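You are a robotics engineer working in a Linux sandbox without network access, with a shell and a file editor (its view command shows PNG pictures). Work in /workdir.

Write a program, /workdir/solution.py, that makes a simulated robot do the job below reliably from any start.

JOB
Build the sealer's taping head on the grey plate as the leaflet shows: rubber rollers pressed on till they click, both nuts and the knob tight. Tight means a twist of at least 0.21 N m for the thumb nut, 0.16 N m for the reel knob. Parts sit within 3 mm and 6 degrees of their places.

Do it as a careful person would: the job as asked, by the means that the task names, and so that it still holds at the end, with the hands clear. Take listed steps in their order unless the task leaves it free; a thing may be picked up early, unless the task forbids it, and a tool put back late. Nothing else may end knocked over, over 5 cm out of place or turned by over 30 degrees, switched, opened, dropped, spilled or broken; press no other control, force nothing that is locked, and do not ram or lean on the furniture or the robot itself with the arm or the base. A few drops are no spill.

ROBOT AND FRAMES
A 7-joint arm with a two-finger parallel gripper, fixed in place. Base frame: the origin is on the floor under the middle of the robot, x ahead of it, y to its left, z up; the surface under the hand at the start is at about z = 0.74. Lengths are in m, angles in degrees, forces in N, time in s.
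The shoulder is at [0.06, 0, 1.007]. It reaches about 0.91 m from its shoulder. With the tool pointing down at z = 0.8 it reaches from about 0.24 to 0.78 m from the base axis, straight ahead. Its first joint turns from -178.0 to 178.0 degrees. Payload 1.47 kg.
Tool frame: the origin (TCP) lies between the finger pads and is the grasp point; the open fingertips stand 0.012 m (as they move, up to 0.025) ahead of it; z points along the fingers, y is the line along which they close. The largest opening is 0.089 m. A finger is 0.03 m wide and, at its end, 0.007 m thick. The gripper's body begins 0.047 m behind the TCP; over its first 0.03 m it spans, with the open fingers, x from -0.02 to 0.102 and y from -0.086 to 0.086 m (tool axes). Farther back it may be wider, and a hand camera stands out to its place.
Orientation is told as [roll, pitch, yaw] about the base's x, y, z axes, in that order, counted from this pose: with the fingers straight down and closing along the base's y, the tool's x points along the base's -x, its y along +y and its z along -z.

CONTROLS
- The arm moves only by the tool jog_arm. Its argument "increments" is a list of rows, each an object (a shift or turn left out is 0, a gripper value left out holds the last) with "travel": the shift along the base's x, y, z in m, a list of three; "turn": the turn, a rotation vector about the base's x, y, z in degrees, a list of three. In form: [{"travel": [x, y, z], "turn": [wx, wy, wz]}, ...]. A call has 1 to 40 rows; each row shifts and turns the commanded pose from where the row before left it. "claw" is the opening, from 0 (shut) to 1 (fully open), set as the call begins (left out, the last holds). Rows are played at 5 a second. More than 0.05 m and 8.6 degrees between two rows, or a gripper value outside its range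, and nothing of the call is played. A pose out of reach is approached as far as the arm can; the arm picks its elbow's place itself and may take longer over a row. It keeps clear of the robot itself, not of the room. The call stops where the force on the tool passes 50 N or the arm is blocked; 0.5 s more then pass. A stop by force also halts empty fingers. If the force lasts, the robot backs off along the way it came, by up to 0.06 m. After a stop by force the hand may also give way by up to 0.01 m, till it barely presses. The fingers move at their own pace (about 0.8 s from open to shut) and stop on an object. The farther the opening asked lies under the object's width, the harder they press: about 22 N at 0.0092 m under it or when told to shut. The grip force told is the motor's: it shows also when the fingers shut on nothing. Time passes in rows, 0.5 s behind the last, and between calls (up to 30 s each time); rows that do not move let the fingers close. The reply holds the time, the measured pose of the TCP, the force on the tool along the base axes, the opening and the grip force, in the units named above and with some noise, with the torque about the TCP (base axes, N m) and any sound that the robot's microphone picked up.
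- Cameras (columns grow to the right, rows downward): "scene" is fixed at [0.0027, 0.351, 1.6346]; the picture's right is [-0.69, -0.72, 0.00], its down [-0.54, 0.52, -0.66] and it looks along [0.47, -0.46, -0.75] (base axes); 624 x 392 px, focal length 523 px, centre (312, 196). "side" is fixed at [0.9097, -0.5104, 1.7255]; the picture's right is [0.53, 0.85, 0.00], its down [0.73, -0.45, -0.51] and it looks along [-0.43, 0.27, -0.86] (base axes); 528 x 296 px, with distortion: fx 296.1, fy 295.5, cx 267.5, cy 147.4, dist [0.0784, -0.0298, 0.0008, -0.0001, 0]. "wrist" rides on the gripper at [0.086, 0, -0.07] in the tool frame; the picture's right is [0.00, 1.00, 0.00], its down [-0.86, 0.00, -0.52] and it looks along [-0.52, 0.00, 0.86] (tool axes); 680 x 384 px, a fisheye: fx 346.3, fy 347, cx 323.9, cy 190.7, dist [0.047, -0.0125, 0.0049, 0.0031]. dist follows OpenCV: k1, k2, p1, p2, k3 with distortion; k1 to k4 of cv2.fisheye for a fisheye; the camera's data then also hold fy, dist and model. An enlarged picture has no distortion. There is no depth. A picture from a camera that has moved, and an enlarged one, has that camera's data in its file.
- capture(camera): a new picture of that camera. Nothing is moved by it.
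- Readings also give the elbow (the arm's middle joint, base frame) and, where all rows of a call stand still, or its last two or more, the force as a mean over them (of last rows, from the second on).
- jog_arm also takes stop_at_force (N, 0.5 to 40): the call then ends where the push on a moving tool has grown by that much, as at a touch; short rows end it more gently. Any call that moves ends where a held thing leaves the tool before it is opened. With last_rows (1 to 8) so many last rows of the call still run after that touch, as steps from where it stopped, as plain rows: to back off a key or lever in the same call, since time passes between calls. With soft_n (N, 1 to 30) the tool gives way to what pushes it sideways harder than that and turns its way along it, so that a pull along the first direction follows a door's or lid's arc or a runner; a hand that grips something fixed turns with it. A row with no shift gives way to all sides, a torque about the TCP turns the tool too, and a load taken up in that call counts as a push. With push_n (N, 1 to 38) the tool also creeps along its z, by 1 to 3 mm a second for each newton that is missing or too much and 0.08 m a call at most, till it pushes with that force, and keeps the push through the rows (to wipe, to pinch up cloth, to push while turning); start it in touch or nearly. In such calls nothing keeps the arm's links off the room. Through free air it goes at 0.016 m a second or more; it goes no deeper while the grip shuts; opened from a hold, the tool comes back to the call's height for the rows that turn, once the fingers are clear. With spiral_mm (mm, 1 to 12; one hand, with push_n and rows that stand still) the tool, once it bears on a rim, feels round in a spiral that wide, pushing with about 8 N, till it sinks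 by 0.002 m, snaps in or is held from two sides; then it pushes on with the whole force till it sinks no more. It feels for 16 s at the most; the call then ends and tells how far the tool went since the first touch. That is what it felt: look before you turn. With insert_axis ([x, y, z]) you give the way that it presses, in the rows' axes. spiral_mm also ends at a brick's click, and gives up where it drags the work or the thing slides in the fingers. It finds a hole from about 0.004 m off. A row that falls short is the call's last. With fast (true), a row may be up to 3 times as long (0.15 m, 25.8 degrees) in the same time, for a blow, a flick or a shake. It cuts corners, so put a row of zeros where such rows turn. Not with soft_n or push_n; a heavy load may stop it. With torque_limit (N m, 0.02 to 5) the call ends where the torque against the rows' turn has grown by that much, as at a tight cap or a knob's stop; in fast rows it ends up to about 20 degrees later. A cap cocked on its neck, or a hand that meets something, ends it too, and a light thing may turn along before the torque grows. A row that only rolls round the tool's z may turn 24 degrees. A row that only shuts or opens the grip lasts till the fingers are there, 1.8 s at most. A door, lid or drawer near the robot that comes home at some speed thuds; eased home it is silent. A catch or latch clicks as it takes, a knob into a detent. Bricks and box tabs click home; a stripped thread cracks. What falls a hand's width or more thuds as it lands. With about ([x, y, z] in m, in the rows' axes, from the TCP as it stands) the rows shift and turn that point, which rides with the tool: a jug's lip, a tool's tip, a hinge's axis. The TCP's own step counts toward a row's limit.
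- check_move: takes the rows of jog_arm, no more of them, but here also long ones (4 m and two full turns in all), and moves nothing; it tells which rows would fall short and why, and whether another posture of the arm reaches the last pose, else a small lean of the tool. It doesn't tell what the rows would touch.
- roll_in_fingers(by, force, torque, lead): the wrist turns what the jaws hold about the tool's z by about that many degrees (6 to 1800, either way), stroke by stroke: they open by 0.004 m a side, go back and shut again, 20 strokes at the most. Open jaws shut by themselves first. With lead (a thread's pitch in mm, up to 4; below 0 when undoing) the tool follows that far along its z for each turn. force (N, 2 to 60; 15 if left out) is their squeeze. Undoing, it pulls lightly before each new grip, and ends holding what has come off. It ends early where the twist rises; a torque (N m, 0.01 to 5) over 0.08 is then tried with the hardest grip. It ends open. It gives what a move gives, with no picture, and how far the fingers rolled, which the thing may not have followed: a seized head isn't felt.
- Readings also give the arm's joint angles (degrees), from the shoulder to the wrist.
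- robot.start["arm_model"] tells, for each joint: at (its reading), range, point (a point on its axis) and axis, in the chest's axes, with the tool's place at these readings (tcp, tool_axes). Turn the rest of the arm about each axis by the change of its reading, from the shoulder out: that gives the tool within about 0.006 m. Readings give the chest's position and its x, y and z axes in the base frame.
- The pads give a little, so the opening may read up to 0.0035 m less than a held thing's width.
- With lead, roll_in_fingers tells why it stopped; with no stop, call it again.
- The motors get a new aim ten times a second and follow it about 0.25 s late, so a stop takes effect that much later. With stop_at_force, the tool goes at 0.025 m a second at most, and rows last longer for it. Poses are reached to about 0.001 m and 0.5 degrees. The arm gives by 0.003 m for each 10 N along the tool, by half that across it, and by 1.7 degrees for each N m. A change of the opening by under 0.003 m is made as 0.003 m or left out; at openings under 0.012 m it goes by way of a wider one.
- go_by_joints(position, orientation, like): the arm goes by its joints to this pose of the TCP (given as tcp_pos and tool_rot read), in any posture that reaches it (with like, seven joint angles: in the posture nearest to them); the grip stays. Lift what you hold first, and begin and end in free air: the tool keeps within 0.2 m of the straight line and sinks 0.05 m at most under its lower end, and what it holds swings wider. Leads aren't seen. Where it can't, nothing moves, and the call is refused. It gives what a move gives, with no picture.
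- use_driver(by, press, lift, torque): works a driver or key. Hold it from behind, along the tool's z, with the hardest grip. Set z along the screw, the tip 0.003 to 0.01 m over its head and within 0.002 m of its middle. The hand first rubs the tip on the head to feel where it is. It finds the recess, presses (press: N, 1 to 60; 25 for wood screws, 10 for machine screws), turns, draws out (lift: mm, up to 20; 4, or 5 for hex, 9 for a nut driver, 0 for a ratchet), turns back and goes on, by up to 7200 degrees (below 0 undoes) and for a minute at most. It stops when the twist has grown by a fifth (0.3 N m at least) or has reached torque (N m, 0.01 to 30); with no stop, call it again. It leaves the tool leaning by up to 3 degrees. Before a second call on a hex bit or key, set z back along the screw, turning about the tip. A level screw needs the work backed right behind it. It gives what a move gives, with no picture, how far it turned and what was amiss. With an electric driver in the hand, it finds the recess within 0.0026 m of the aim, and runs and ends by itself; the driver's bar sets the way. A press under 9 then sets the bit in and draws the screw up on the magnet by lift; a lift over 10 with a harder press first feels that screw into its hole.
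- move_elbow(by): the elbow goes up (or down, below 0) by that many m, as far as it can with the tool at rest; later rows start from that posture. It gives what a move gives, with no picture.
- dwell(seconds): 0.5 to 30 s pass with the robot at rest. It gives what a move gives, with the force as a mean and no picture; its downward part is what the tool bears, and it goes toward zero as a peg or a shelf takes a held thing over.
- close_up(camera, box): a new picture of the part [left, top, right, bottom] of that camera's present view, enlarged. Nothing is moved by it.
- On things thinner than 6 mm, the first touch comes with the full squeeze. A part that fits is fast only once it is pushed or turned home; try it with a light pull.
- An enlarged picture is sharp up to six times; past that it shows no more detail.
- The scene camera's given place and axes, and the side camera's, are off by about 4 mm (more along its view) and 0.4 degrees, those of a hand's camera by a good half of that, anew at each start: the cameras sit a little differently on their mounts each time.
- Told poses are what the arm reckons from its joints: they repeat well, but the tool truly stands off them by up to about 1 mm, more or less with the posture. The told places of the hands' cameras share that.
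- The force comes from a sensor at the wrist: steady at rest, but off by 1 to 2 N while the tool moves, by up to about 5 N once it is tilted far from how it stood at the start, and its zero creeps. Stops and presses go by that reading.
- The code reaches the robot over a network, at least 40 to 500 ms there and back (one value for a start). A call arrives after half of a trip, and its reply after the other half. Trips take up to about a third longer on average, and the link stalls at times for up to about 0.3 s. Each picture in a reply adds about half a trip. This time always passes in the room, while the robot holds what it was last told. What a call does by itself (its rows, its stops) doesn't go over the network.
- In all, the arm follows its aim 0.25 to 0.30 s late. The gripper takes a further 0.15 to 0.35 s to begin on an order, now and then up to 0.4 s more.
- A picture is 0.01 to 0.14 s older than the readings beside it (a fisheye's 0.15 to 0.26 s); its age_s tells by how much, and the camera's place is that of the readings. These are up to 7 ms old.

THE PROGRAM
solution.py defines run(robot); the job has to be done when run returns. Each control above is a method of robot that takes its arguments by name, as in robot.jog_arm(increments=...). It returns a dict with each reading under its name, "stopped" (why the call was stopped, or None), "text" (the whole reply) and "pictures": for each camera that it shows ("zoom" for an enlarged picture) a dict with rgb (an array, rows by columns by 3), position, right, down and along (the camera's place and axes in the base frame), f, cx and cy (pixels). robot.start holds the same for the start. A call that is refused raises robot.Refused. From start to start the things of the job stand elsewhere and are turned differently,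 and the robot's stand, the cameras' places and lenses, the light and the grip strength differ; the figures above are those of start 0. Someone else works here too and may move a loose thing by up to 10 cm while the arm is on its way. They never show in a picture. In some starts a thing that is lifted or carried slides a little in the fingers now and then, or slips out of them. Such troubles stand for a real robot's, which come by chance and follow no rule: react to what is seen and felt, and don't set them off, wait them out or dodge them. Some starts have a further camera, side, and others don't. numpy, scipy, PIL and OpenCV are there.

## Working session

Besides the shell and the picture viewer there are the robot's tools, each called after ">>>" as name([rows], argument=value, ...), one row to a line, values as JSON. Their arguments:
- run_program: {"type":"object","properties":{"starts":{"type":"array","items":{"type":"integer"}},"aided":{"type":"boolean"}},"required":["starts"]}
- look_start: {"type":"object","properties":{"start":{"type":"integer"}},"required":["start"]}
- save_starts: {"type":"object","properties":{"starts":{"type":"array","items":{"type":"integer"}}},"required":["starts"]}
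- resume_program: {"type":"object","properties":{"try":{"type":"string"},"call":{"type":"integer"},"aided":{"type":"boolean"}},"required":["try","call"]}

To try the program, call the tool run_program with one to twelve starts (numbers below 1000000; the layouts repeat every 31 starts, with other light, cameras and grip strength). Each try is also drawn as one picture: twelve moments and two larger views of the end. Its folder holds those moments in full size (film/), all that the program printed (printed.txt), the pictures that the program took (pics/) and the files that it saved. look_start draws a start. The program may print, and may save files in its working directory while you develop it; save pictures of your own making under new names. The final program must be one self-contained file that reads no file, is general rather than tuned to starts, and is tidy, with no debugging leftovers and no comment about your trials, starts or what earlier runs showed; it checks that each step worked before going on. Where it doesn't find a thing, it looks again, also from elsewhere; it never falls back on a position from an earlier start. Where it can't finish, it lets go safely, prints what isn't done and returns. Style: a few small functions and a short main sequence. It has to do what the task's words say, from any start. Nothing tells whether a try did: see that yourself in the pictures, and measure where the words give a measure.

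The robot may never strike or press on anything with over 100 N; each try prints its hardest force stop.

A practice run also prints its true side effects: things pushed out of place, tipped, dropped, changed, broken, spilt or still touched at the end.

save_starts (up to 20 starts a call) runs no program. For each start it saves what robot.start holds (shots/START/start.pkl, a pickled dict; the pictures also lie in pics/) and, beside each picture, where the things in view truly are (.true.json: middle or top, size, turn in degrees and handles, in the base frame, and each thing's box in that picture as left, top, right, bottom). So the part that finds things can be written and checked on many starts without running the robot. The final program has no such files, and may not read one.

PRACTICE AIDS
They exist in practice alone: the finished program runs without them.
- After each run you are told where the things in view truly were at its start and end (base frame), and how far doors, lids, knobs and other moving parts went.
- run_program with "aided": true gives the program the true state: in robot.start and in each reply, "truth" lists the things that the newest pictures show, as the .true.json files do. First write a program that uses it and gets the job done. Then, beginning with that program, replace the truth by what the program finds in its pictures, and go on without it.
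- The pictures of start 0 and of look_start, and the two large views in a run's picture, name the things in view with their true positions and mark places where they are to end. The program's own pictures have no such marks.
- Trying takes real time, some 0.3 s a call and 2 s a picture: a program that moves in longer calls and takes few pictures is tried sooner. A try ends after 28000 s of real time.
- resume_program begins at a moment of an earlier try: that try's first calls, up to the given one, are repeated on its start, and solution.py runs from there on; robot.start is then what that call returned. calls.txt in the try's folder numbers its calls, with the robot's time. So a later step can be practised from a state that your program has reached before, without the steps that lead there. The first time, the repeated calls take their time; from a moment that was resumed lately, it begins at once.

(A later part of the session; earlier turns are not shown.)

>>> run_program(starts=[166,170,156,163,169,171,172,174], aided=true)

```text
start 166: the program ran to its end; ended at 1659 s after 646 calls; force stops 0; side effects: none; picture: runs/027_start166/film.png
truly, at the start (base frame, m): taping head plate middle [0.538, -0.127, 0.784], turned -85.0 degrees; long swing arm middle [0.354, 0.322, 0.77], turned 5.0 degrees; short swing arm middle [0.394, 0.242, 0.77], turned -128.0 degrees; knurled roller middle [0.288, 0.071, 0.767], turned 110.0 degrees; guide roller middle [0.441, 0.187, 0.75], turned -87.0 degrees; spacer tube middle [0.407, 0.052, 0.769], turned 88.0 degrees; spacer tube middle [0.505, 0.061, 0.754], turned 174.0 degrees; wiping brush middle [0.353, 0.06, 0.764], turned -42.0 degrees; cover plate middle [0.362, -0.167, 0.748],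 turned 90.0 degrees; reel hub middle [0.587, -0.394, 0.772], turned -95.0 degrees; parcel tape roll middle [0.603, -0.523, 0.764], turned 90.0 degrees; rubber roller middle [0.654, 0.126, 0.757], turned -149.0 degrees; rubber roller middle [0.67, 0.305, 0.757], turned -110.0 degrees; thumb nut middle [0.378, -0.472, 0.747], turned -106.0 degrees; thumb nut middle [0.498, -0.365, 0.747], turned -166.0 degrees; reel knob middle [0.436, -0.582, 0.75], turned -75.0 degrees
truly, at the end (base frame, m): taping head plate middle [0.538, -0.127, 0.784], turned -85.0 degrees; long swing arm middle [0.528, -0.007, 0.782], turned 177.0 degrees; short swing arm middle [0.548, -0.122, 0.782], turned -162.0 degrees; knurled roller middle [0.577, -0.043, 0.779], turned 9.0 degrees; guide roller middle [0.579, -0.077, 0.779], turned 101.0 degrees; spacer tube middle [0.57, 0.024, 0.781], turned -116.0 degrees; spacer tube middle [0.585, -0.145, 0.781], turned -22.0 degrees; wiping brush middle [0.496, -0.067, 0.776], turned -85.0 degrees; cover plate middle [0.578, -0.06, 0.818], turned 95.0 degrees; reel hub middle [0.562, -0.23, 0.784], turned -85.0 degrees; parcel tape roll middle [0.562, -0.23, 0.779], turned 45.0 degrees; rubber roller middle [0.483, -0.004, 0.784], turned 12.0 degrees; rubber roller middle [0.512, -0.134, 0.784], turned 153.0 degrees; thumb nut middle [0.585, -0.145, 0.822], turned -93.0 degrees; thumb nut middle [0.57, 0.025, 0.822], turned -104.0 degrees; reel knob middle [0.562, -0.23, 0.827], turned -34.0 degrees
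the taping head is built

start 170: the program ran to its end; ended at 249 s after 144 calls; force stops 0; side effects: none; picture: runs/027_start170/film.png
truly, at the start (base frame, m): taping head plate middle [0.539, 0.161, 0.784], turned 133.0 degrees; long swing arm middle [0.261, 0.602, 0.77], turned 134.0 degrees; short swing arm middle [0.293, 0.272, 0.77], turned 147.0 degrees; knurled roller middle [0.554, 0.331, 0.767], turned 53.0 degrees; guide roller middle [0.17, 0.446, 0.767], turned -179.0 degrees; spacer tube middle [0.454, 0.522, 0.748], turned -46.0 degrees; spacer tube middle [0.632, 0.263, 0.769], turned 41.0 degrees; wiping brush middle [0.231, 0.391, 0.764], turned -122.0 degrees; cover plate middle [0.712, 0.266, 0.748], turned -40.0 degrees; reel hub middle [0.797, -0.002, 0.772], turned -62.0 degrees; parcel tape roll middle [0.926, -0.096, 0.764], turned 71.0 degrees; rubber roller middle [0.369, 0.462, 0.765], turned 175.0 degrees; rubber roller middle [0.385, 0.091, 0.757], turned 168.0 degrees; thumb nut middle [0.619, -0.117, 0.747], turned 122.0 degrees; thumb nut middle [0.858, 0.18, 0.747], turned 55.0 degrees; reel knob middle [0.7, -0.085, 0.75], turned 173.0 degrees
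truly, at the end (base frame, m): taping head plate middle [0.539, 0.161, 0.784], turned 133.0 degrees; long swing arm middle [0.261, 0.602, 0.77], turned 134.0 degrees; short swing arm middle [0.293, 0.272, 0.77], turned 147.0 degrees; knurled roller middle [0.554, 0.331, 0.767], turned 53.0 degrees; guide roller middle [0.17, 0.446, 0.767], turned -179.0 degrees; spacer tube middle [0.454, 0.522, 0.748], turned -46.0 degrees; spacer tube middle [0.632, 0.263, 0.769], turned 41.0 degrees; wiping brush middle [0.231, 0.391, 0.764], turned -122.0 degrees; cover plate middle [0.712, 0.266, 0.748], turned -40.0 degrees; reel hub middle [0.797, -0.002, 0.772], turned -62.0 degrees; parcel tape roll middle [0.926, -0.096, 0.764], turned 71.0 degrees; rubber roller middle [0.369, 0.462, 0.765], turned 175.0 degrees; rubber roller middle [0.385, 0.091, 0.757], turned 168.0 degrees; thumb nut middle [0.619, -0.117, 0.747], turned 122.0 degrees; thumb nut middle [0.858, 0.18, 0.747], turned 55.0 degrees; reel knob middle [0.7, -0.085, 0.75], turned 173.0 degrees
not done: long arm, short arm, knurled roller, guide roller, spacer, spacer, cover, nut, nut, red roller, black roller, brush, hub, tape, knob

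start 156: the program ran to its end; ended at 6243 s after 3493 calls; force stops 0; side effects: none; picture: runs/027_start156/film.png
truly, at the start (base frame, m): taping head plate middle [0.475, 0.295, 0.784], turned -49.0 degrees; long swing arm middle [0.157, 0.563, 0.77], turned 126.0 degrees; short swing arm middle [0.123, 0.457, 0.77], turned 124.0 degrees; knurled roller middle [0.262, 0.473, 0.767], turned 148.0 degrees; guide roller middle [0.334, 0.546, 0.775], turned -81.0 degrees; spacer tube middle [0.576, 0.391, 0.769], turned 117.0 degrees; spacer tube middle [0.191, 0.421, 0.769], turned -45.0 degrees; wiping brush middle [0.271, 0.406, 0.764], turned -124.0 degrees; cover plate middle [0.399, 0.17, 0.748], turned -42.0 degrees; reel hub middle [0.763, 0.298, 0.772], turned -45.0 degrees; parcel tape roll middle [0.667, 0.054, 0.764], turned -59.0 degrees; rubber roller middle [0.455, 0.551, 0.757], turned -80.0 degrees; rubber roller middle [0.06, 0.535, 0.757], turned 9.0 degrees; thumb nut middle [0.835, -0.039, 0.747], turned 124.0 degrees; thumb nut middle [0.723, 0.166, 0.747], turned -6.0 degrees; reel knob middle [0.753, -0.027, 0.75], turned 84.0 degrees
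truly, at the end (base frame, m): taping head plate middle [0.467, 0.287, 0.784], turned -52.0 degrees; long swing arm middle [0.393, 0.384, 0.782], turned -152.0 degrees; short swing arm middle [0.174, 0.478, 0.75], turned 114.0 degrees; knurled roller middle [0.454, 0.378, 0.779], turned -145.0 degrees; guide roller middle [0.475, 0.351, 0.779], turned -97.0 degrees; spacer tube middle [0.412, 0.432, 0.781], turned -146.0 degrees; spacer tube middle [0.624, 0.318, 0.769], turned -83.0 degrees; wiping brush middle [0.398, 0.315, 0.776], turned -53.0 degrees; cover plate middle [0.465, 0.365, 0.817], turned 128.0 degrees; reel hub middle [0.543, 0.214, 0.784], turned -52.0 degrees; parcel tape roll middle [0.543, 0.215, 0.779], turned -138.0 degrees; rubber roller middle [0.353, 0.362, 0.784], turned -148.0 degrees; rubber roller middle [0.098, 0.592, 0.757], turned 0.0 degrees; thumb nut middle [0.412, 0.432, 0.822], turned 176.0 degrees; thumb nut middle [0.516, 0.297, 0.82], turned 104.0 degrees; reel knob middle [0.543, 0.214, 0.827], turned -172.0 degrees
the taping head is built

start 163: the program ran to its end; ended at 2641 s after 1081 calls; force stops 0; side effects: none; picture: runs/027_start163/film.png
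truly, at the start (base frame, m): taping head plate middle [0.533, 0.352, 0.784], turned -61.0 degrees; long swing arm middle [0.291, 0.812, 0.77], turned 100.0 degrees; short swing arm middle [0.097, 0.489, 0.77], turned 98.0 degrees; knurled roller middle [0.211, 0.369, 0.767], turned -172.0 degrees; guide roller middle [0.184, 0.59, 0.767], turned -40.0 degrees; spacer tube middle [0.115, 0.398, 0.769], turned 150.0 degrees; spacer tube middle [0.372, 0.612, 0.777], turned -14.0 degrees; wiping brush middle [0.3, 0.429, 0.764], turned 70.0 degrees; cover plate middle [0.378, 0.23, 0.748], turned 153.0 degrees; reel hub middle [0.659, 0.118, 0.772], turned 144.0 degrees; parcel tape roll middle [0.868, 0.032, 0.764], turned -52.0 degrees; rubber roller middle [0.413, 0.702, 0.757], turned -100.0 degrees; rubber roller middle [0.206, 0.752, 0.757], turned -89.0 degrees; thumb nut middle [0.72, 0.211, 0.747], turned -114.0 degrees; thumb nut middle [0.525, 0.127, 0.747], turned -163.0 degrees; reel knob middle [0.549, 0.037, 0.75], turned -137.0 degrees
truly, at the end (base frame, m): taping head plate middle [0.533, 0.352, 0.784], turned -61.0 degrees; long swing arm middle [0.474, 0.459, 0.782], turned -161.0 degrees; short swing arm middle [0.053, 0.475, 0.748], turned 68.0 degrees; knurled roller middle [0.534, 0.444, 0.779], turned -114.0 degrees; guide roller middle [0.551, 0.414, 0.779], turned -12.0 degrees; spacer tube middle [0.501, 0.503, 0.781], turned 179.0 degrees; spacer tube middle [0.583, 0.354, 0.781], turned 127.0 degrees; wiping brush middle [0.469, 0.39, 0.776], turned -61.0 degrees; cover plate middle [0.542, 0.429, 0.818], turned -61.0 degrees; reel hub middle [0.597, 0.268, 0.784], turned 119.0 degrees; parcel tape roll middle [0.596, 0.269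, 0.779], turned -131.0 degrees; rubber roller middle [0.431, 0.444, 0.784], turned -122.0 degrees; rubber roller middle [0.71, -0.01, 0.757], turned -90.0 degrees; thumb nut middle [0.583, 0.355, 0.822], turned 16.0 degrees; thumb nut middle [0.501, 0.504, 0.822], turned -136.0 degrees; reel knob middle [0.597, 0.268, 0.827], turned -106.0 degrees
the taping head is built

start 169: the program ran to its end; ended at 3522 s after 2093 calls; force stops 0; side effects: head brush on the floor; picture: runs/027_start169/film.png
truly, at the start (base frame, m): taping head plate middle [0.553, 0.245, 0.784], turned -43.0 degrees; long swing arm middle [0.456, 0.646, 0.77], turned 110.0 degrees; short swing arm middle [0.218, 0.615, 0.77], turned 153.0 degrees; knurled roller middle [0.227, 0.301, 0.767], turned -19.0 degrees; guide roller middle [0.389, 0.488, 0.775], turned -68.0 degrees; spacer tube middle [0.393, 0.223, 0.769], turned 46.0 degrees; spacer tube middle [0.27, 0.361, 0.769], turned -68.0 degrees; wiping brush middle [0.123, 0.356, 0.764], turned -84.0 degrees; cover plate middle [0.444, 0.089, 0.748], turned -34.0 degrees; reel hub middle [0.75, 0.07, 0.772], turned -151.0 degrees; parcel tape roll middle [0.677, -0.128, 0.764], turned 46.0 degrees; rubber roller middle [0.157, 0.421, 0.757], turned 3.0 degrees; rubber roller middle [0.332, 0.244, 0.757], turned 59.0 degrees; thumb nut middle [0.535, -0.064, 0.747], turned -160.0 degrees; thumb nut middle [0.832, 0.18, 0.747], turned -113.0 degrees; reel knob middle [0.844, -0.018, 0.75], turned -159.0 degrees
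truly, at the end (base frame, m): taping head plate middle [0.553, 0.244, 0.784], turned -43.0 degrees; long swing arm middle [0.464, 0.327, 0.782], turned -142.0 degrees; short swing arm middle [0.556, 0.253, 0.782], turned -120.0 degrees; knurled roller middle [0.525, 0.332, 0.779], turned -152.0 degrees; guide roller middle [0.55, 0.309, 0.779], turned -171.0 degrees; spacer tube middle [0.424, 0.381, 0.748], turned 171.0 degrees; spacer tube middle [0.476, 0.378, 0.781], turned -157.0 degrees; wiping brush middle [-0.077, 0.324, 0.017], turned 98.0 degrees; cover plate middle [0.538, 0.32, 0.817], turned -43.0 degrees; reel hub middle [0.639, 0.182, 0.784], turned -134.0 degrees; parcel tape roll middle [0.64, 0.182, 0.779], turned -13.0 degrees; rubber roller middle [0.428, 0.299, 0.784], turned -144.0 degrees; rubber roller middle [0.538, 0.222, 0.784], turned -152.0 degrees; thumb nut middle [0.599, 0.262, 0.82], turned 134.0 degrees; thumb nut middle [0.476, 0.378, 0.822], turned -125.0 degrees; reel knob middle [0.639, 0.183, 0.827], turned -163.0 degrees
the taping head is built

start 171: the program ran to its end; ended at 2123 s after 895 calls; force stops 0; side effects: head nut1 on the floor; picture: runs/027_start171/film.png
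truly, at the start (base frame, m): taping head plate middle [0.56, 0.229, 0.784], turned -46.0 degrees; long swing arm middle [0.162, 0.5, 0.77], turned 137.0 degrees; short swing arm middle [0.153, 0.381, 0.77], turned -156.0 degrees; knurled roller middle [0.556, 0.402, 0.767], turned 52.0 degrees; guide roller middle [0.11, 0.421, 0.767], turned -73.0 degrees; spacer tube middle [0.507, 0.499, 0.769], turned -9.0 degrees; spacer tube middle [0.338, 0.465, 0.777], turned 137.0 degrees; wiping brush middle [0.286, 0.376, 0.764], turned -103.0 degrees; cover plate middle [0.349, 0.17, 0.748], turned -64.0 degrees; reel hub middle [0.762, 0.1, 0.772], turned -43.0 degrees; parcel tape roll middle [0.883, 0.003, 0.764], turned 10.0 degrees; rubber roller middle [0.212, 0.543, 0.757], turned -169.0 degrees; rubber roller middle [0.413, 0.419, 0.765], turned 110.0 degrees; thumb nut middle [0.614, -0.1, 0.747], turned -24.0 degrees; thumb nut middle [0.725, 0.307, 0.747], turned -137.0 degrees; reel knob middle [0.777, -0.188, 0.75], turned 159.0 degrees
truly, at the end (base frame, m): taping head plate middle [0.56, 0.229, 0.784], turned -46.0 degrees; long swing arm middle [0.476, 0.316, 0.782], turned -145.0 degrees; short swing arm middle [0.564, 0.238, 0.782], turned -123.0 degrees; knurled roller middle [0.537, 0.318, 0.779], turned -39.0 degrees; guide roller middle [0.56, 0.293, 0.779], turned -164.0 degrees; spacer tube middle [0.49, 0.367, 0.781], turned -101.0 degrees; spacer tube middle [0.608, 0.244, 0.781], turned 46.0 degrees; wiping brush middle [0.489, 0.249, 0.776], turned -46.0 degrees; cover plate middle [0.548, 0.306, 0.818], turned 134.0 degrees; reel hub middle [0.644, 0.164, 0.784], turned -46.0 degrees; parcel tape roll middle [0.644, 0.163, 0.779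], turned 65.0 degrees; rubber roller middle [0.439, 0.289, 0.784], turned -144.0 degrees; rubber roller middle [0.544, 0.207, 0.784], turned 13.0 degrees; thumb nut middle [0.17, -0.509, 0.007], turned 132.0 degrees; thumb nut middle [0.489, 0.366, 0.822], turned 166.0 degrees; reel knob middle [0.643, 0.164, 0.827], turned -169.0 degrees
the taping head is built

start 172: the program ran to its end; ended at 2549 s after 1069 calls; force stops 0; side effects: none; picture: runs/027_start172/film.png
truly, at the start (base frame, m): taping head plate middle [0.493, -0.201, 0.784], turned -88.0 degrees; long swing arm middle [0.361, 0.202, 0.77], turned 144.0 degrees; short swing arm middle [0.405, 0.001, 0.77], turned 178.0 degrees; knurled roller middle [0.588, -0.003, 0.775], turned -144.0 degrees; guide roller middle [0.558, 0.297, 0.767], turned -40.0 degrees; spacer tube middle [0.32, 0.128, 0.769], turned 132.0 degrees; spacer tube middle [0.465, 0.152, 0.769], turned -136.0 degrees; wiping brush middle [0.314, 0.015, 0.764], turned 34.0 degrees; cover plate middle [0.32, -0.303, 0.748], turned 82.0 degrees; reel hub middle [0.521, -0.493, 0.772], turned -17.0 degrees; parcel tape roll middle [0.578, -0.681, 0.764], turned 81.0 degrees; rubber roller middle [0.502, 0.281, 0.757], turned -168.0 degrees; rubber roller middle [0.338, -0.122, 0.757], turned 36.0 degrees; thumb nut middle [0.635, -0.282, 0.747], turned -2.0 degrees; thumb nut middle [0.414, -0.637, 0.747], turned 176.0 degrees; reel knob middle [0.299, -0.503, 0.75], turned 129.0 degrees
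truly, at the end (base frame, m): taping head plate middle [0.491, -0.201, 0.784], turned -88.0 degrees; long swing arm middle [0.486, -0.081, 0.782], turned 174.0 degrees; short swing arm middle [0.501, -0.197, 0.782], turned -164.0 degrees; knurled roller middle [0.533, -0.12, 0.779], turned 144.0 degrees; guide roller middle [0.535, -0.153, 0.779], turned -157.0 degrees; spacer tube middle [0.537, -0.221, 0.781], turned -1.0 degrees; spacer tube middle [0.531, -0.052, 0.781], turned -134.0 degrees; wiping brush middle [0.451, -0.139, 0.776], turned 92.0 degrees; cover plate middle [0.534, -0.136, 0.818], turned 92.0 degrees; reel hub middle [0.511, -0.306, 0.784], turned 2.0 degrees; parcel tape roll middle [0.511, -0.307, 0.779], turned 53.0 degrees; rubber roller middle [0.441, -0.077, 0.784], turned 142.0 degrees; rubber roller middle [0.466, -0.208, 0.784], turned 150.0 degrees; thumb nut middle [0.53, -0.051, 0.822], turned -47.0 degrees; thumb nut middle [0.537, -0.221, 0.822], turned -168.0 degrees; reel knob middle [0.51, -0.305, 0.827], turned 90.0 degrees
the taping head is built

start 174: the program ran to its end; ended at 2617 s after 981 calls; force stops 0; side effects: none; picture: runs/027_start174/film.png
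truly, at the start (base frame, m): taping head plate middle [0.524, 0.209, 0.784], turned 144.0 degrees; long swing arm middle [0.214, 0.433, 0.77], turned 95.0 degrees; short swing arm middle [0.214, 0.612, 0.77], turned 69.0 degrees; knurled roller middle [0.068, 0.463, 0.767], turned 149.0 degrees; guide roller middle [0.433, 0.487, 0.775], turned -22.0 degrees; spacer tube middle [0.26, 0.221, 0.769], turned 38.0 degrees; spacer tube middle [0.497, 0.461, 0.769], turned -175.0 degrees; wiping brush middle [0.458, 0.536, 0.764], turned -70.0 degrees; cover plate middle [0.44, 0.084, 0.748], turned -46.0 degrees; reel hub middle [0.72, 0.024, 0.772], turned -53.0 degrees; parcel tape roll middle [0.929, -0.061, 0.764], turned -109.0 degrees; rubber roller middle [0.307, 0.331, 0.757], turned -26.0 degrees; rubber roller middle [0.597, 0.364, 0.757], turned 94.0 degrees; thumb nut middle [0.7, 0.232, 0.747], turned -127.0 degrees; thumb nut middle [0.917, 0.13, 0.747], turned 107.0 degrees; reel knob middle [0.723, -0.105, 0.75], turned 39.0 degrees
truly, at the end (base frame, m): taping head plate middle [0.524, 0.209, 0.784], turned 143.0 degrees; long swing arm middle [0.622, 0.137, 0.782], turned 44.0 degrees; short swing arm middle [0.523, 0.199, 0.782], turned 65.0 degrees; knurled roller middle [0.562, 0.125, 0.779], turned 26.0 degrees; guide roller middle [0.534, 0.145, 0.779], turned -119.0 degrees; spacer tube middle [0.616, 0.085, 0.781], turned -59.0 degrees; spacer tube middle [0.48, 0.186, 0.781], turned 73.0 degrees; wiping brush middle [0.598, 0.202, 0.776], turned 144.0 degrees; cover plate middle [0.548, 0.135, 0.818], turned -37.0 degrees; reel hub middle [0.431, 0.259, 0.784], turned -37.0 degrees; parcel tape roll middle [0.432, 0.259, 0.779],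 turned -5.0 degrees; rubber roller middle [0.655, 0.169, 0.784], turned -168.0 degrees; rubber roller middle [0.538, 0.233, 0.784], turned -134.0 degrees; thumb nut middle [0.616, 0.084, 0.822], turned -99.0 degrees; thumb nut middle [0.479, 0.186, 0.822], turned 84.0 degrees; reel knob middle [0.431, 0.259, 0.827], turned 83.0 degrees
the taping head is built
```

```bash
cd /workdir && ls && wc -l *.py && ls runs | tail -20
```

```text
base.py
br.sh
build.sh
dims.py
geo.py
m_act.py
m_arm.py
m_bench.py
m_plan.py
off.py
old1
old2
pics
runs
sh.sh
shots
solution.py
start0
t_aid.py
t_common.py
t_drop.py
t_e1.py
t_e2.py
t_e3.py
t_e4.py
t_e5.py
t_e6.py
t_e7.py
t_e8.py
t_log.py
t_skip.py
t_survey.py
tmp
tools.py
v_core.py
v_find.py
v_fit.py
v_parts.py
v_search.py
     53 base.py
     30 dims.py
     20 geo.py
    276 m_act.py
    147 m_arm.py
    155 m_bench.py
    196 m_plan.py
     53 off.py
   1456 solution.py
     18 t_aid.py
      8 t_common.py
     18 t_drop.py
     77 t_e1.py
     20 t_e2.py
      6 t_e3.py
     76 t_e4.py
     15 t_e5.py
     21 t_e6.py
     23 t_e7.py
     57 t_e8.py
    115 t_log.py
      6 t_skip.py
      7 t_survey.py
     13 tools.py
    130 v_core.py
     86 v_find.py
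    136 v_fit.py
     51 v_parts.py
    146 v_search.py
   3415 total
025_start131
025_start133
025_start134
025_start135
025_start136
025_start137
026_start125
026_start132
026_start138
026_start139
026_start140
026_start141
027_start156
027_start163
027_start166
027_start169
027_start170
027_start171
027_start172
027_start174
```

```bash
cd /workdir && cat br.sh sh.sh build.sh && ./sh.sh runs/027_start170 | head -80
```

```text
#!/bin/bash
# troubles only
for d in "$@"; do echo "== $d $(grep -c TAKE $d/log.txt) takes, $(grep -c 's10 \|s8 ' $d/log.txt) stops, $(grep END $d/log.txt | cut -c1-40)"; ./sh.sh $d | awk '/STEP/{k=$3" "$4} /!!|REFUSED|locate|Error|seat.*(None|TRUE)|conf.*(multi|TRUE)|TAKE.*(awk|\/[1-9])/{print substr($0,1,150) " <" k ">"}'; done
#!/bin/bash
# compact log
sed -e "s/  */ /g; s/\[ /[/g; s/ \]/]/g; s/-0\. /0 /g; s/\. / /g; s/\.\]/]/g; s/array//g; s/the force on the tool changed.*//; s/; the commanded.*//; s/ *$//" "$1/log.txt"
#!/bin/bash
cd /workdir; cat v_core.py v_parts.py v_fit.py v_find.py v_search.py m_arm.py m_plan.py m_bench.py m_act.py "$@" > solution.py; python3 -c "import ast;ast.parse(open('solution.py').read())"
 33 locate plate True [(1.44, ([534.6, 156.4, 749.6]), 1), (1.08, ([557.7, 131 , 749.6]), 0)] TRUE [3.5 2.1 -0.8] tilt 0/1
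 46 fit calibrate plate [-2.6 1.2 -0.1 -0.1 0.3 -0.3] 0.17 [0.1 6.9 -2.6 0.8 0 0.1] TRUE [2.8 4.7 -0.8] tilt 0/0
 46 !! trouble: the plate is not where it was seen
 81 locate plate True [(1.44, ([534.2, 157.1, 749.6]), 1), (1.07, ([522.9, 175 , 749.6]), 0)] TRUE [3.6 1.6 -0.8] tilt 0/1
 94 fit calibrate plate [-4 0.4 0 0 0.1 -0.3] 0.14 [0 5.6 0.2 0.6 -0.2 -0.1] TRUE [1.3 4.7 -0.8] tilt 0/1
 94 !! trouble: the plate is not where it was seen
 129 locate plate True [(1.46, ([534.3, 156.5, 749.6]), 1), (1.1, ([544.7, 144.9, 749.6]), 0)] TRUE [3.5 2.1 -0.8] tilt 0/1
 142 fit calibrate plate [-3.9 -0.3 0 0 0.1 -0.3] 0.17 [-0.3 7.5 -0.3 0.9 -0.2 -0.1] TRUE [0.7 4.7 -0.7] tilt 0/1
 142 !! trouble: the plate is not where it was seen
 144 !! not done: long arm, short arm, knurled roller, guide roller, spacer, spacer, cover, nut, nut, red roller, black roller, brush, hub, tape, knob
 144 END wall 390
```

```bash
cd /workdir && cat v_core.py v_parts.py v_fit.py
```

```text
"""Builds the carton sealer's taping head.

The hand camera surveys the table, and shape models are fitted to the edges in its pictures. Each part is then
taken, measured in the fingers, brought over its pin and let down by touch, in the order of the leaflet.
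"""
import re
from collections import namedtuple
from functools import cache, lru_cache
from itertools import cycle, product

import cv2
import numpy as np
from scipy.spatial import cKDTree
from scipy.spatial.transform import Rotation


# ---------------------------------------------------------------- shapes and poses

MM = 0.001
Solid = namedtuple('Solid', 'kind x y a b z0 z1')


def cyl(x, y, radius, z0, z1, kind='cyl'):
    return Solid(kind, *(MM * np.array([x, y, radius, radius, z0, z1])))


def hole(x, y, radius, z0, z1):
    return cyl(x, y, radius, z0, z1, 'hole')


def box(x0, x1, y0, y1, z0, z1):
    return Solid('box', *(MM * np.array([(x0 + x1) / 2, (y0 + y1) / 2, abs(x1 - x0) / 2, abs(y1 - y0) / 2, z0, z1])))


def pose(shift=(0, 0, 0), turn=(0, 0, 0)):
    """A 4x4 pose from a shift (m) and a rotation vector (degrees)."""
    T = np.eye(4)
    T[:3, :3] = Rotation.from_rotvec(np.array(turn, float), degrees=True).as_matrix()
    T[:3, 3] = shift
    return T


inv = np.linalg.inv


def apply(T, points):
    return np.asarray(points) @ T[:3, :3].T + T[:3, 3]


def rotation_of(T):
    return Rotation.from_matrix(T[:3, :3]).as_rotvec(degrees=True)


def apart(T, other):
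    """How far two poses differ (m); a degree counts as a millimetre."""
    return max(np.linalg.norm((T - other)[:3, 3]), np.linalg.norm(rotation_of(T @ inv(other))) * MM)


def hidden(points, eye, solids, margin=-0.3 * MM):
    """Which points have one of the solids between them and the eye."""
    ray = eye - points + 1e-9
    result = np.zeros(len(points), bool)
    for s in solids:
        if s.kind == 'hole':
            continue
        start = points - [s.x, s.y, (s.z0 + s.z1) / 2]
        half = np.array([s.a, s.b, (s.z1 - s.z0) / 2]) + margin
        ends = np.array([(-half - start) / ray, (half - start) / ray])
        enter, leave = ends.min(0).max(1), ends.max(0).min(1)
        if s.kind == 'cyl':
            speed = (ray[:, :2] ** 2).sum(1)
            middle = -(start[:, :2] * ray[:, :2]).sum(1) / speed
            square = middle ** 2 - ((start[:, :2] ** 2).sum(1) - half[0] ** 2) / speed
            chord = np.sqrt(np.maximum(square, 0))
            enter, leave = np.maximum(enter, middle - chord), np.minimum(leave, middle + chord)
        result |= np.maximum(enter, 0) < np.minimum(leave, 1)
    return result


def line(a, b, step):
    a, b = np.array(a), np.array(b)
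    length = np.linalg.norm(b - a)
    t = np.linspace(0, 1, int(length / step + 0.437) + 2)[1:-1, None]
    return np.hstack([a + t * (b - a), 0 * t + (b - a) / length])


def circle(s, z, step):
    t = np.linspace(0, 2 * np.pi, max(12, int(2 * np.pi * s.a / step)), endpoint=False)
    return np.column_stack([s.x + s.a * np.cos(t), s.y + s.a * np.sin(t), z + 0 * t, -np.sin(t), np.cos(t), 0 * t])


def all_edges(solids, eye, step):
    found = []
    for s in solids:
        if s.kind == 'box':
            corners = [(s.x + i * s.a, s.y + j * s.b) for i, j in ((-1, -1), (1, -1), (1, 1), (-1, 1))]
            for a, b in zip(corners, corners[1:] + corners[:1]):
                found += [line((*a, z), (*b, z), step) for z in (s.z0, s.z1)]
                found.append(line((*a, s.z0), (*a, s.z1), step))
            continue
        found += [circle(s, z, step / 2 if s.kind == 'hole' else step) for z in (s.z0, s.z1)]
        distance = np.hypot(eye[0] - s.x, eye[1] - s.y)
        if s.kind == 'cyl' and distance > 1.5 * s.a:
            for side in (-1, 1):
                t = np.arctan2(eye[1] - s.y, eye[0] - s.x) + side * np.arccos(s.a / distance)
                rim = (s.x + s.a * np.cos(t), s.y + s.a * np.sin(t))
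                found.append(line((*rim, s.z0), (*rim, s.z1), step))
    return np.vstack(found)


def edges(solids, eye, step):
    """Points and tangents of the edges and outlines that the eye sees, in the solids' own frame."""
    found = all_edges(solids, eye, step)
    found = found[~hidden(found[:, :3], eye, solids)]
    return found[:, :3], found[:, 3:]


def fill(solids, step):
    """A grid of points inside the solids and outside their holes."""
    blocks = []
    for s in solids:
        if s.kind != 'hole':
            spans = ((s.x - s.a, s.x + s.a), (s.y - s.b, s.y + s.b), (s.z0, s.z1))
            grid = np.stack(np.meshgrid(*(np.linspace(a, b, int((b - a) / step) + 2) for a, b in spans)), -1).reshape(-1, 3)
            blocks.append(grid if s.kind == 'box' else grid[np.hypot(*(grid[:, :2] - [s.x, s.y]).T) < s.a + step / 4])
    points = np.vstack(blocks)
    for s in solids:
        if s.kind == 'hole':
            points = points[np.hypot(*(points[:, :2] - [s.x, s.y]).T) > s.a]
    return points


# ---------------------------------------------------------------- the parts (sizes in mm)

def tube(radius, height, bore=4.55):
    """Its chamfers make a tube look a little smaller than it is."""
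    return [cyl(0, 0, radius - 0.07, 0.5, height - 0.4), hole(0, 0, bore, 0.4, height - 0.4)]


def swing_arm(length):
    return tube(9.05, 56) + [box(-10.9, length + 10.9, -10.9, 10.9, 0.4, 7.3), hole(length / 2, 0, 4, 0, 7.3),
                             cyl(length, 0, 3.92, 7.3, 58.9)]


def screw_cap(radius, height, boss_radius, boss_height):
    return [cyl(0, 0, radius, boss_height, height), cyl(0, 0, boss_radius, 0, boss_height), hole(0, 0, 4.77, 0, height)]


DECK = 12
ROW = [(-147.65 + 34 * k, 45) for k in range(6)]
SPINDLE = (105.3, 15)
SHAPES = {
    'plate': [box(-164.9, 164.9, -79.9, 79.9, 3.2, 10.8), cyl(*SPINDLE, 4.95, DECK, 75), cyl(*SPINDLE, 3.92, 75, 85.5)]
    + [cyl(*at, 3.92, DECK, 67 if 0 < k < 5 else 86.5) for k, at in enumerate(ROW)]
    + [cyl(*at, 2.92, DECK, 25) for at in ((-120.9, -0.4), (-4.2, 8.8))]
    + [cyl(x, -30, 2.92, DECK, 35) for x in (-72.7, -54.7)],
    'long arm': swing_arm(92),
    'short arm': swing_arm(74),
    'knurled roller': tube(10.9, 55, 4.7),
    'guide roller': tube(9.5, 55),
    'spacer': tube(8.05, 57.8),
    'cover': [box(-98.8, 98.8, -19.85, 19.85, 0.4, 4.8), box(-49.6, 49.6, 17.15, 19.85, 4.8, 15.8),
              box(-49.6, 49.6, -19.85, -17.15, 4.8, 15.8), hole(-85, 0, 4.75, 0, 4.8), hole(85, 0, 4.75, 0, 4.8)],
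    'nut': screw_cap(13.75, 14.7, 8, 4.7),
    'red roller': tube(17, 50) + [hole(0, 0, 8.7, 0.4, 49.6)],
    'black roller': tube(17, 50) + [hole(0, 0, 8.7, 0.4, 49.6)],
    'brush': [box(-16.9, 16.9, -9, 9, 0.2, 47.7), box(-13, 13, -25, -9, 4, 45),
              hole(-9, 0, 3.9, 0.2, 47.7), hole(9, 0, 3.9, 0.2, 47.7)],
    'hub': tube(11.1, 64, 5.55) + [cyl(0, 0, 45.9, 0.4, 2.7), box(-36.8, 36.8, -1.9, 1.9, 2.7, 44),
                                   box(-1.9, 1.9, -36.8, 36.8, 2.7, 44)],
    'tape': tube(53.9, 48, 37.9),
    'knob': screw_cap(19.95, 19.7, 9.5, 7),
    'peg board': [box(-103.5, 103.5, -61.5, 61.5, 0.5, 7.5)] + [cyl(x, y, 3, 7.5, 22) for x in (-76.5, 0, 76.5) for y in (-35.5, 35.5)],
    'leaflet': [box(51, 135, 61, 77, 0, 0.1), cyl(165, 56, 22, 0, 0.1), box(49.5, 191, 16, 84, -0.1, 0), box(-210, 210, 4, 310, -1, 0)],
}


@cache
def cloud(kind):
    """Points that fill a part."""
    return fill(SHAPES[kind], (4 if kind in ('plate', 'leaflet', 'peg board', 'tape') else 2.5) * MM)


# ---------------------------------------------------------------- fitting shapes to pictures

def finger_reach(opening):
    """How far the fingertips stand ahead of the TCP at this opening."""
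    return float(np.interp(opening, [0, 0.02, 0.04, 0.06, 0.075, 0.089], [0.025, 0.0248, 0.0234, 0.0202, 0.0166, 0.012]))


def finger_solids(opening):
    """The fingers and their links in the tool frame."""
    gap, tip = opening / 2 / MM, finger_reach(opening) / MM
    steps = [(15.5, 0, 7, -40, 0), (11, 0, 14, -40, -17), (16, 1, 25, -60, -36), (16, 10, 42, -75, -48)]
    return [box(-wide, wide, side * (gap + inner), side * (gap + outer), tip + back, tip + front)
            for wide, inner, outer, back, front in steps for side in (-1, 1)]


class View:
    """A picture of the hand camera, with the pose of the tool that carried it."""

    def __init__(self, picture, tool, opening):
        self.data, self.tool, self.fingers = picture, tool, finger_solids(opening)

    def smoothed(self):
        return cv2.GaussianBlur(self.data['rgb'].astype(np.float32), (0, 0), 0.8)

    @lru_cache(4)
    def slopes(self):
        return np.dstack([cv2.Scharr(self.smoothed(), -1, *d, scale=1 / 32) for d in ((1, 0), (0, 1))])

    def pixels(self, mount, points):
        return project(self.data, apply(inv(self.tool @ mount), points))

    def inside(self, pixels):
        return ((pixels > 2) & (pixels < np.array(self.data['rgb'].shape[1::-1]) - 3)).all(-1)

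    def sees(self, mount, points, margin=MM):
        """Which points are in the picture and not behind the fingers."""
        behind = hidden(apply(inv(self.tool), points), mount[:3, 3], self.fingers, margin)
        return self.inside(self.pixels(mount, points)) & ~behind


def project(data, points):
    """Pixels of points given in the camera frame."""
    depth, off_axis = np.maximum(points[..., 2], 1e-3), np.hypot(points[..., 0], points[..., 1]) + 1e-9
    scale = 1 / depth
    if data.get('model') == 'fisheye':
        angle = np.arctan2(off_axis, depth)
        scale = angle * np.polyval([*data['dist'][::-1], 1], angle ** 2) / off_axis
    return points[..., :2] * scale[..., None] * [data['f'], data.get('fy', data['f'])] + [data['cx'], data['cy']]


def sample(image, pixels):
    pixels = pixels.astype(np.float32)
    return np.dstack([cv2.remap(image[..., i:i + 3], pixels, None, cv2.INTER_LINEAR)
                      for i in range(0, image.shape[2], 3)])


Matches = namedtuple('Matches', 'points normals pixels weights metres')


def match_edges(view, mount, solids, place, reach, others=()):
    """For the model's visible edge points, the best picture edge within reach along each normal."""
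    to_camera = inv(view.tool @ mount) @ place
    eye = inv(to_camera)[:3, 3]
    points, tangents = edges(solids, eye, 1.5 * MM)
    pixels = project(view.data, apply(to_camera, points))
    keep = view.sees(mount, apply(place, points), 0.7 * MM)
    for other in others:
        to_other = inv(other.pose) @ place
        keep &= ~hidden(apply(to_other, points), apply(to_other, eye), SHAPES[other.kind], MM)
    if not keep.any():
        return None
    points, pixels = points[keep], pixels[keep]
    along = project(view.data, apply(to_camera, points + 1e-4 * tangents[keep])) - pixels
    along /= np.linalg.norm(along, axis=1, keepdims=True) + 1e-9
    normals = along[:, ::-1] * [1, -1]
    metres = np.linalg.norm(points - eye, axis=1) / view.data['f']
    span = max(reach / np.median(metres), 2)
    offsets = np.arange(-int(span) - 1, int(span) + 2)
    track = pixels[:, None] + offsets[:, None] * normals[:, None]
    slopes = sum(sample(view.slopes(), track + k * along[:, None]) for k in (-2, 0, 2)) / 3
    across, sideways = (np.linalg.norm(slopes[..., :3] * d[:, :1, None] + slopes[..., 3:] * d[:, 1:, None], axis=2)
                        for d in (normals, along))
    middle = across[:, 1:-1]
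    peaks = (middle >= across[:, :-2]) & (middle > across[:, 2:]) & view.inside(track[:, 1:-1])
    strength = np.maximum(across - 2.5 * sideways - 1, 0)[:, 1:-1] * peaks
    best = (np.sqrt(strength) * np.exp(-(offsets[1:-1] / span) ** 2)).argmax(1)
    rows = np.arange(len(points))
    a, b, c = (across[rows, best + k] for k in range(3))
    shift = offsets[best + 1] + np.clip((a - c) / (2 * (a + c - 2 * b) - 1e-6), -0.5, 0.5)
    weights = strength[rows, best] / (strength[rows, best] + 6)
    return Matches(points, normals, pixels + shift[:, None] * normals, weights, metres)


def misses(view, mount, place, found):
    """How far (m) each matched edge lies from the model's."""
    pixels = project(view.data, apply(inv(view.tool @ mount) @ place, found.points))
    return ((pixels - found.pixels) * found.normals).sum(1) * found.metres


def nudged(T, change):
    """A pose shifted (mm) and turned (degrees) in its own frame."""
    return T @ pose(change[:3] * MM, change[3:])


def fit(views, mount, thing, spread, reaches, others=(), pivot=None, mount_spread=None):
    """Bring a model onto the edges in the views; spread is how far (mm, degrees) each freedom may be off.

    Returns its pose, the camera mount, and the share of its visible edges that the pictures bear out.
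    """
    spread = np.array([*spread, *(mount_spread or [])], float)
    x, share, solids, place = np.zeros(len(spread)), 0, SHAPES[thing.kind], thing.pose
    pivot = place if pivot is None else pivot

    def unpack(x):
        return nudged(pivot, x[:6]) @ inv(pivot) @ place, nudged(mount, x[6:]) if mount_spread else mount

    def residuals(x, pairs):
        return np.concatenate([misses(view, *unpack(x)[::-1], found) for view, found in pairs]) / MM

    for reach in reaches:
        pairs = [(view, match_edges(view, unpack(x)[1], solids, unpack(x)[0], reach * MM, others)) for view in views]
        pairs = [pair for pair in pairs if pair[1]]
        if not pairs:
            return place, mount, 0
        error, strength = residuals(x, pairs), np.concatenate([found.weights for _, found in pairs])
        slope = np.transpose([residuals(x + 0.01 * unit, pairs) - error for unit in np.eye(len(x))]) / 0.01
        step = 0 * x
        for _ in range(8):
            weight = 10 * strength / (1 + ((error + slope @ step) / (reach / 3)) ** 2) ** 2
            step = -np.linalg.solve(slope.T @ (slope * weight[:, None]) + np.diag(spread ** -2),
                                    slope.T @ (weight * error) + x / spread ** 2)
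        x = x + step
        share = np.mean((strength > 0.2) & (abs(error + slope @ step) < reaches[-1] / 2))
    return *unpack(x), share
```

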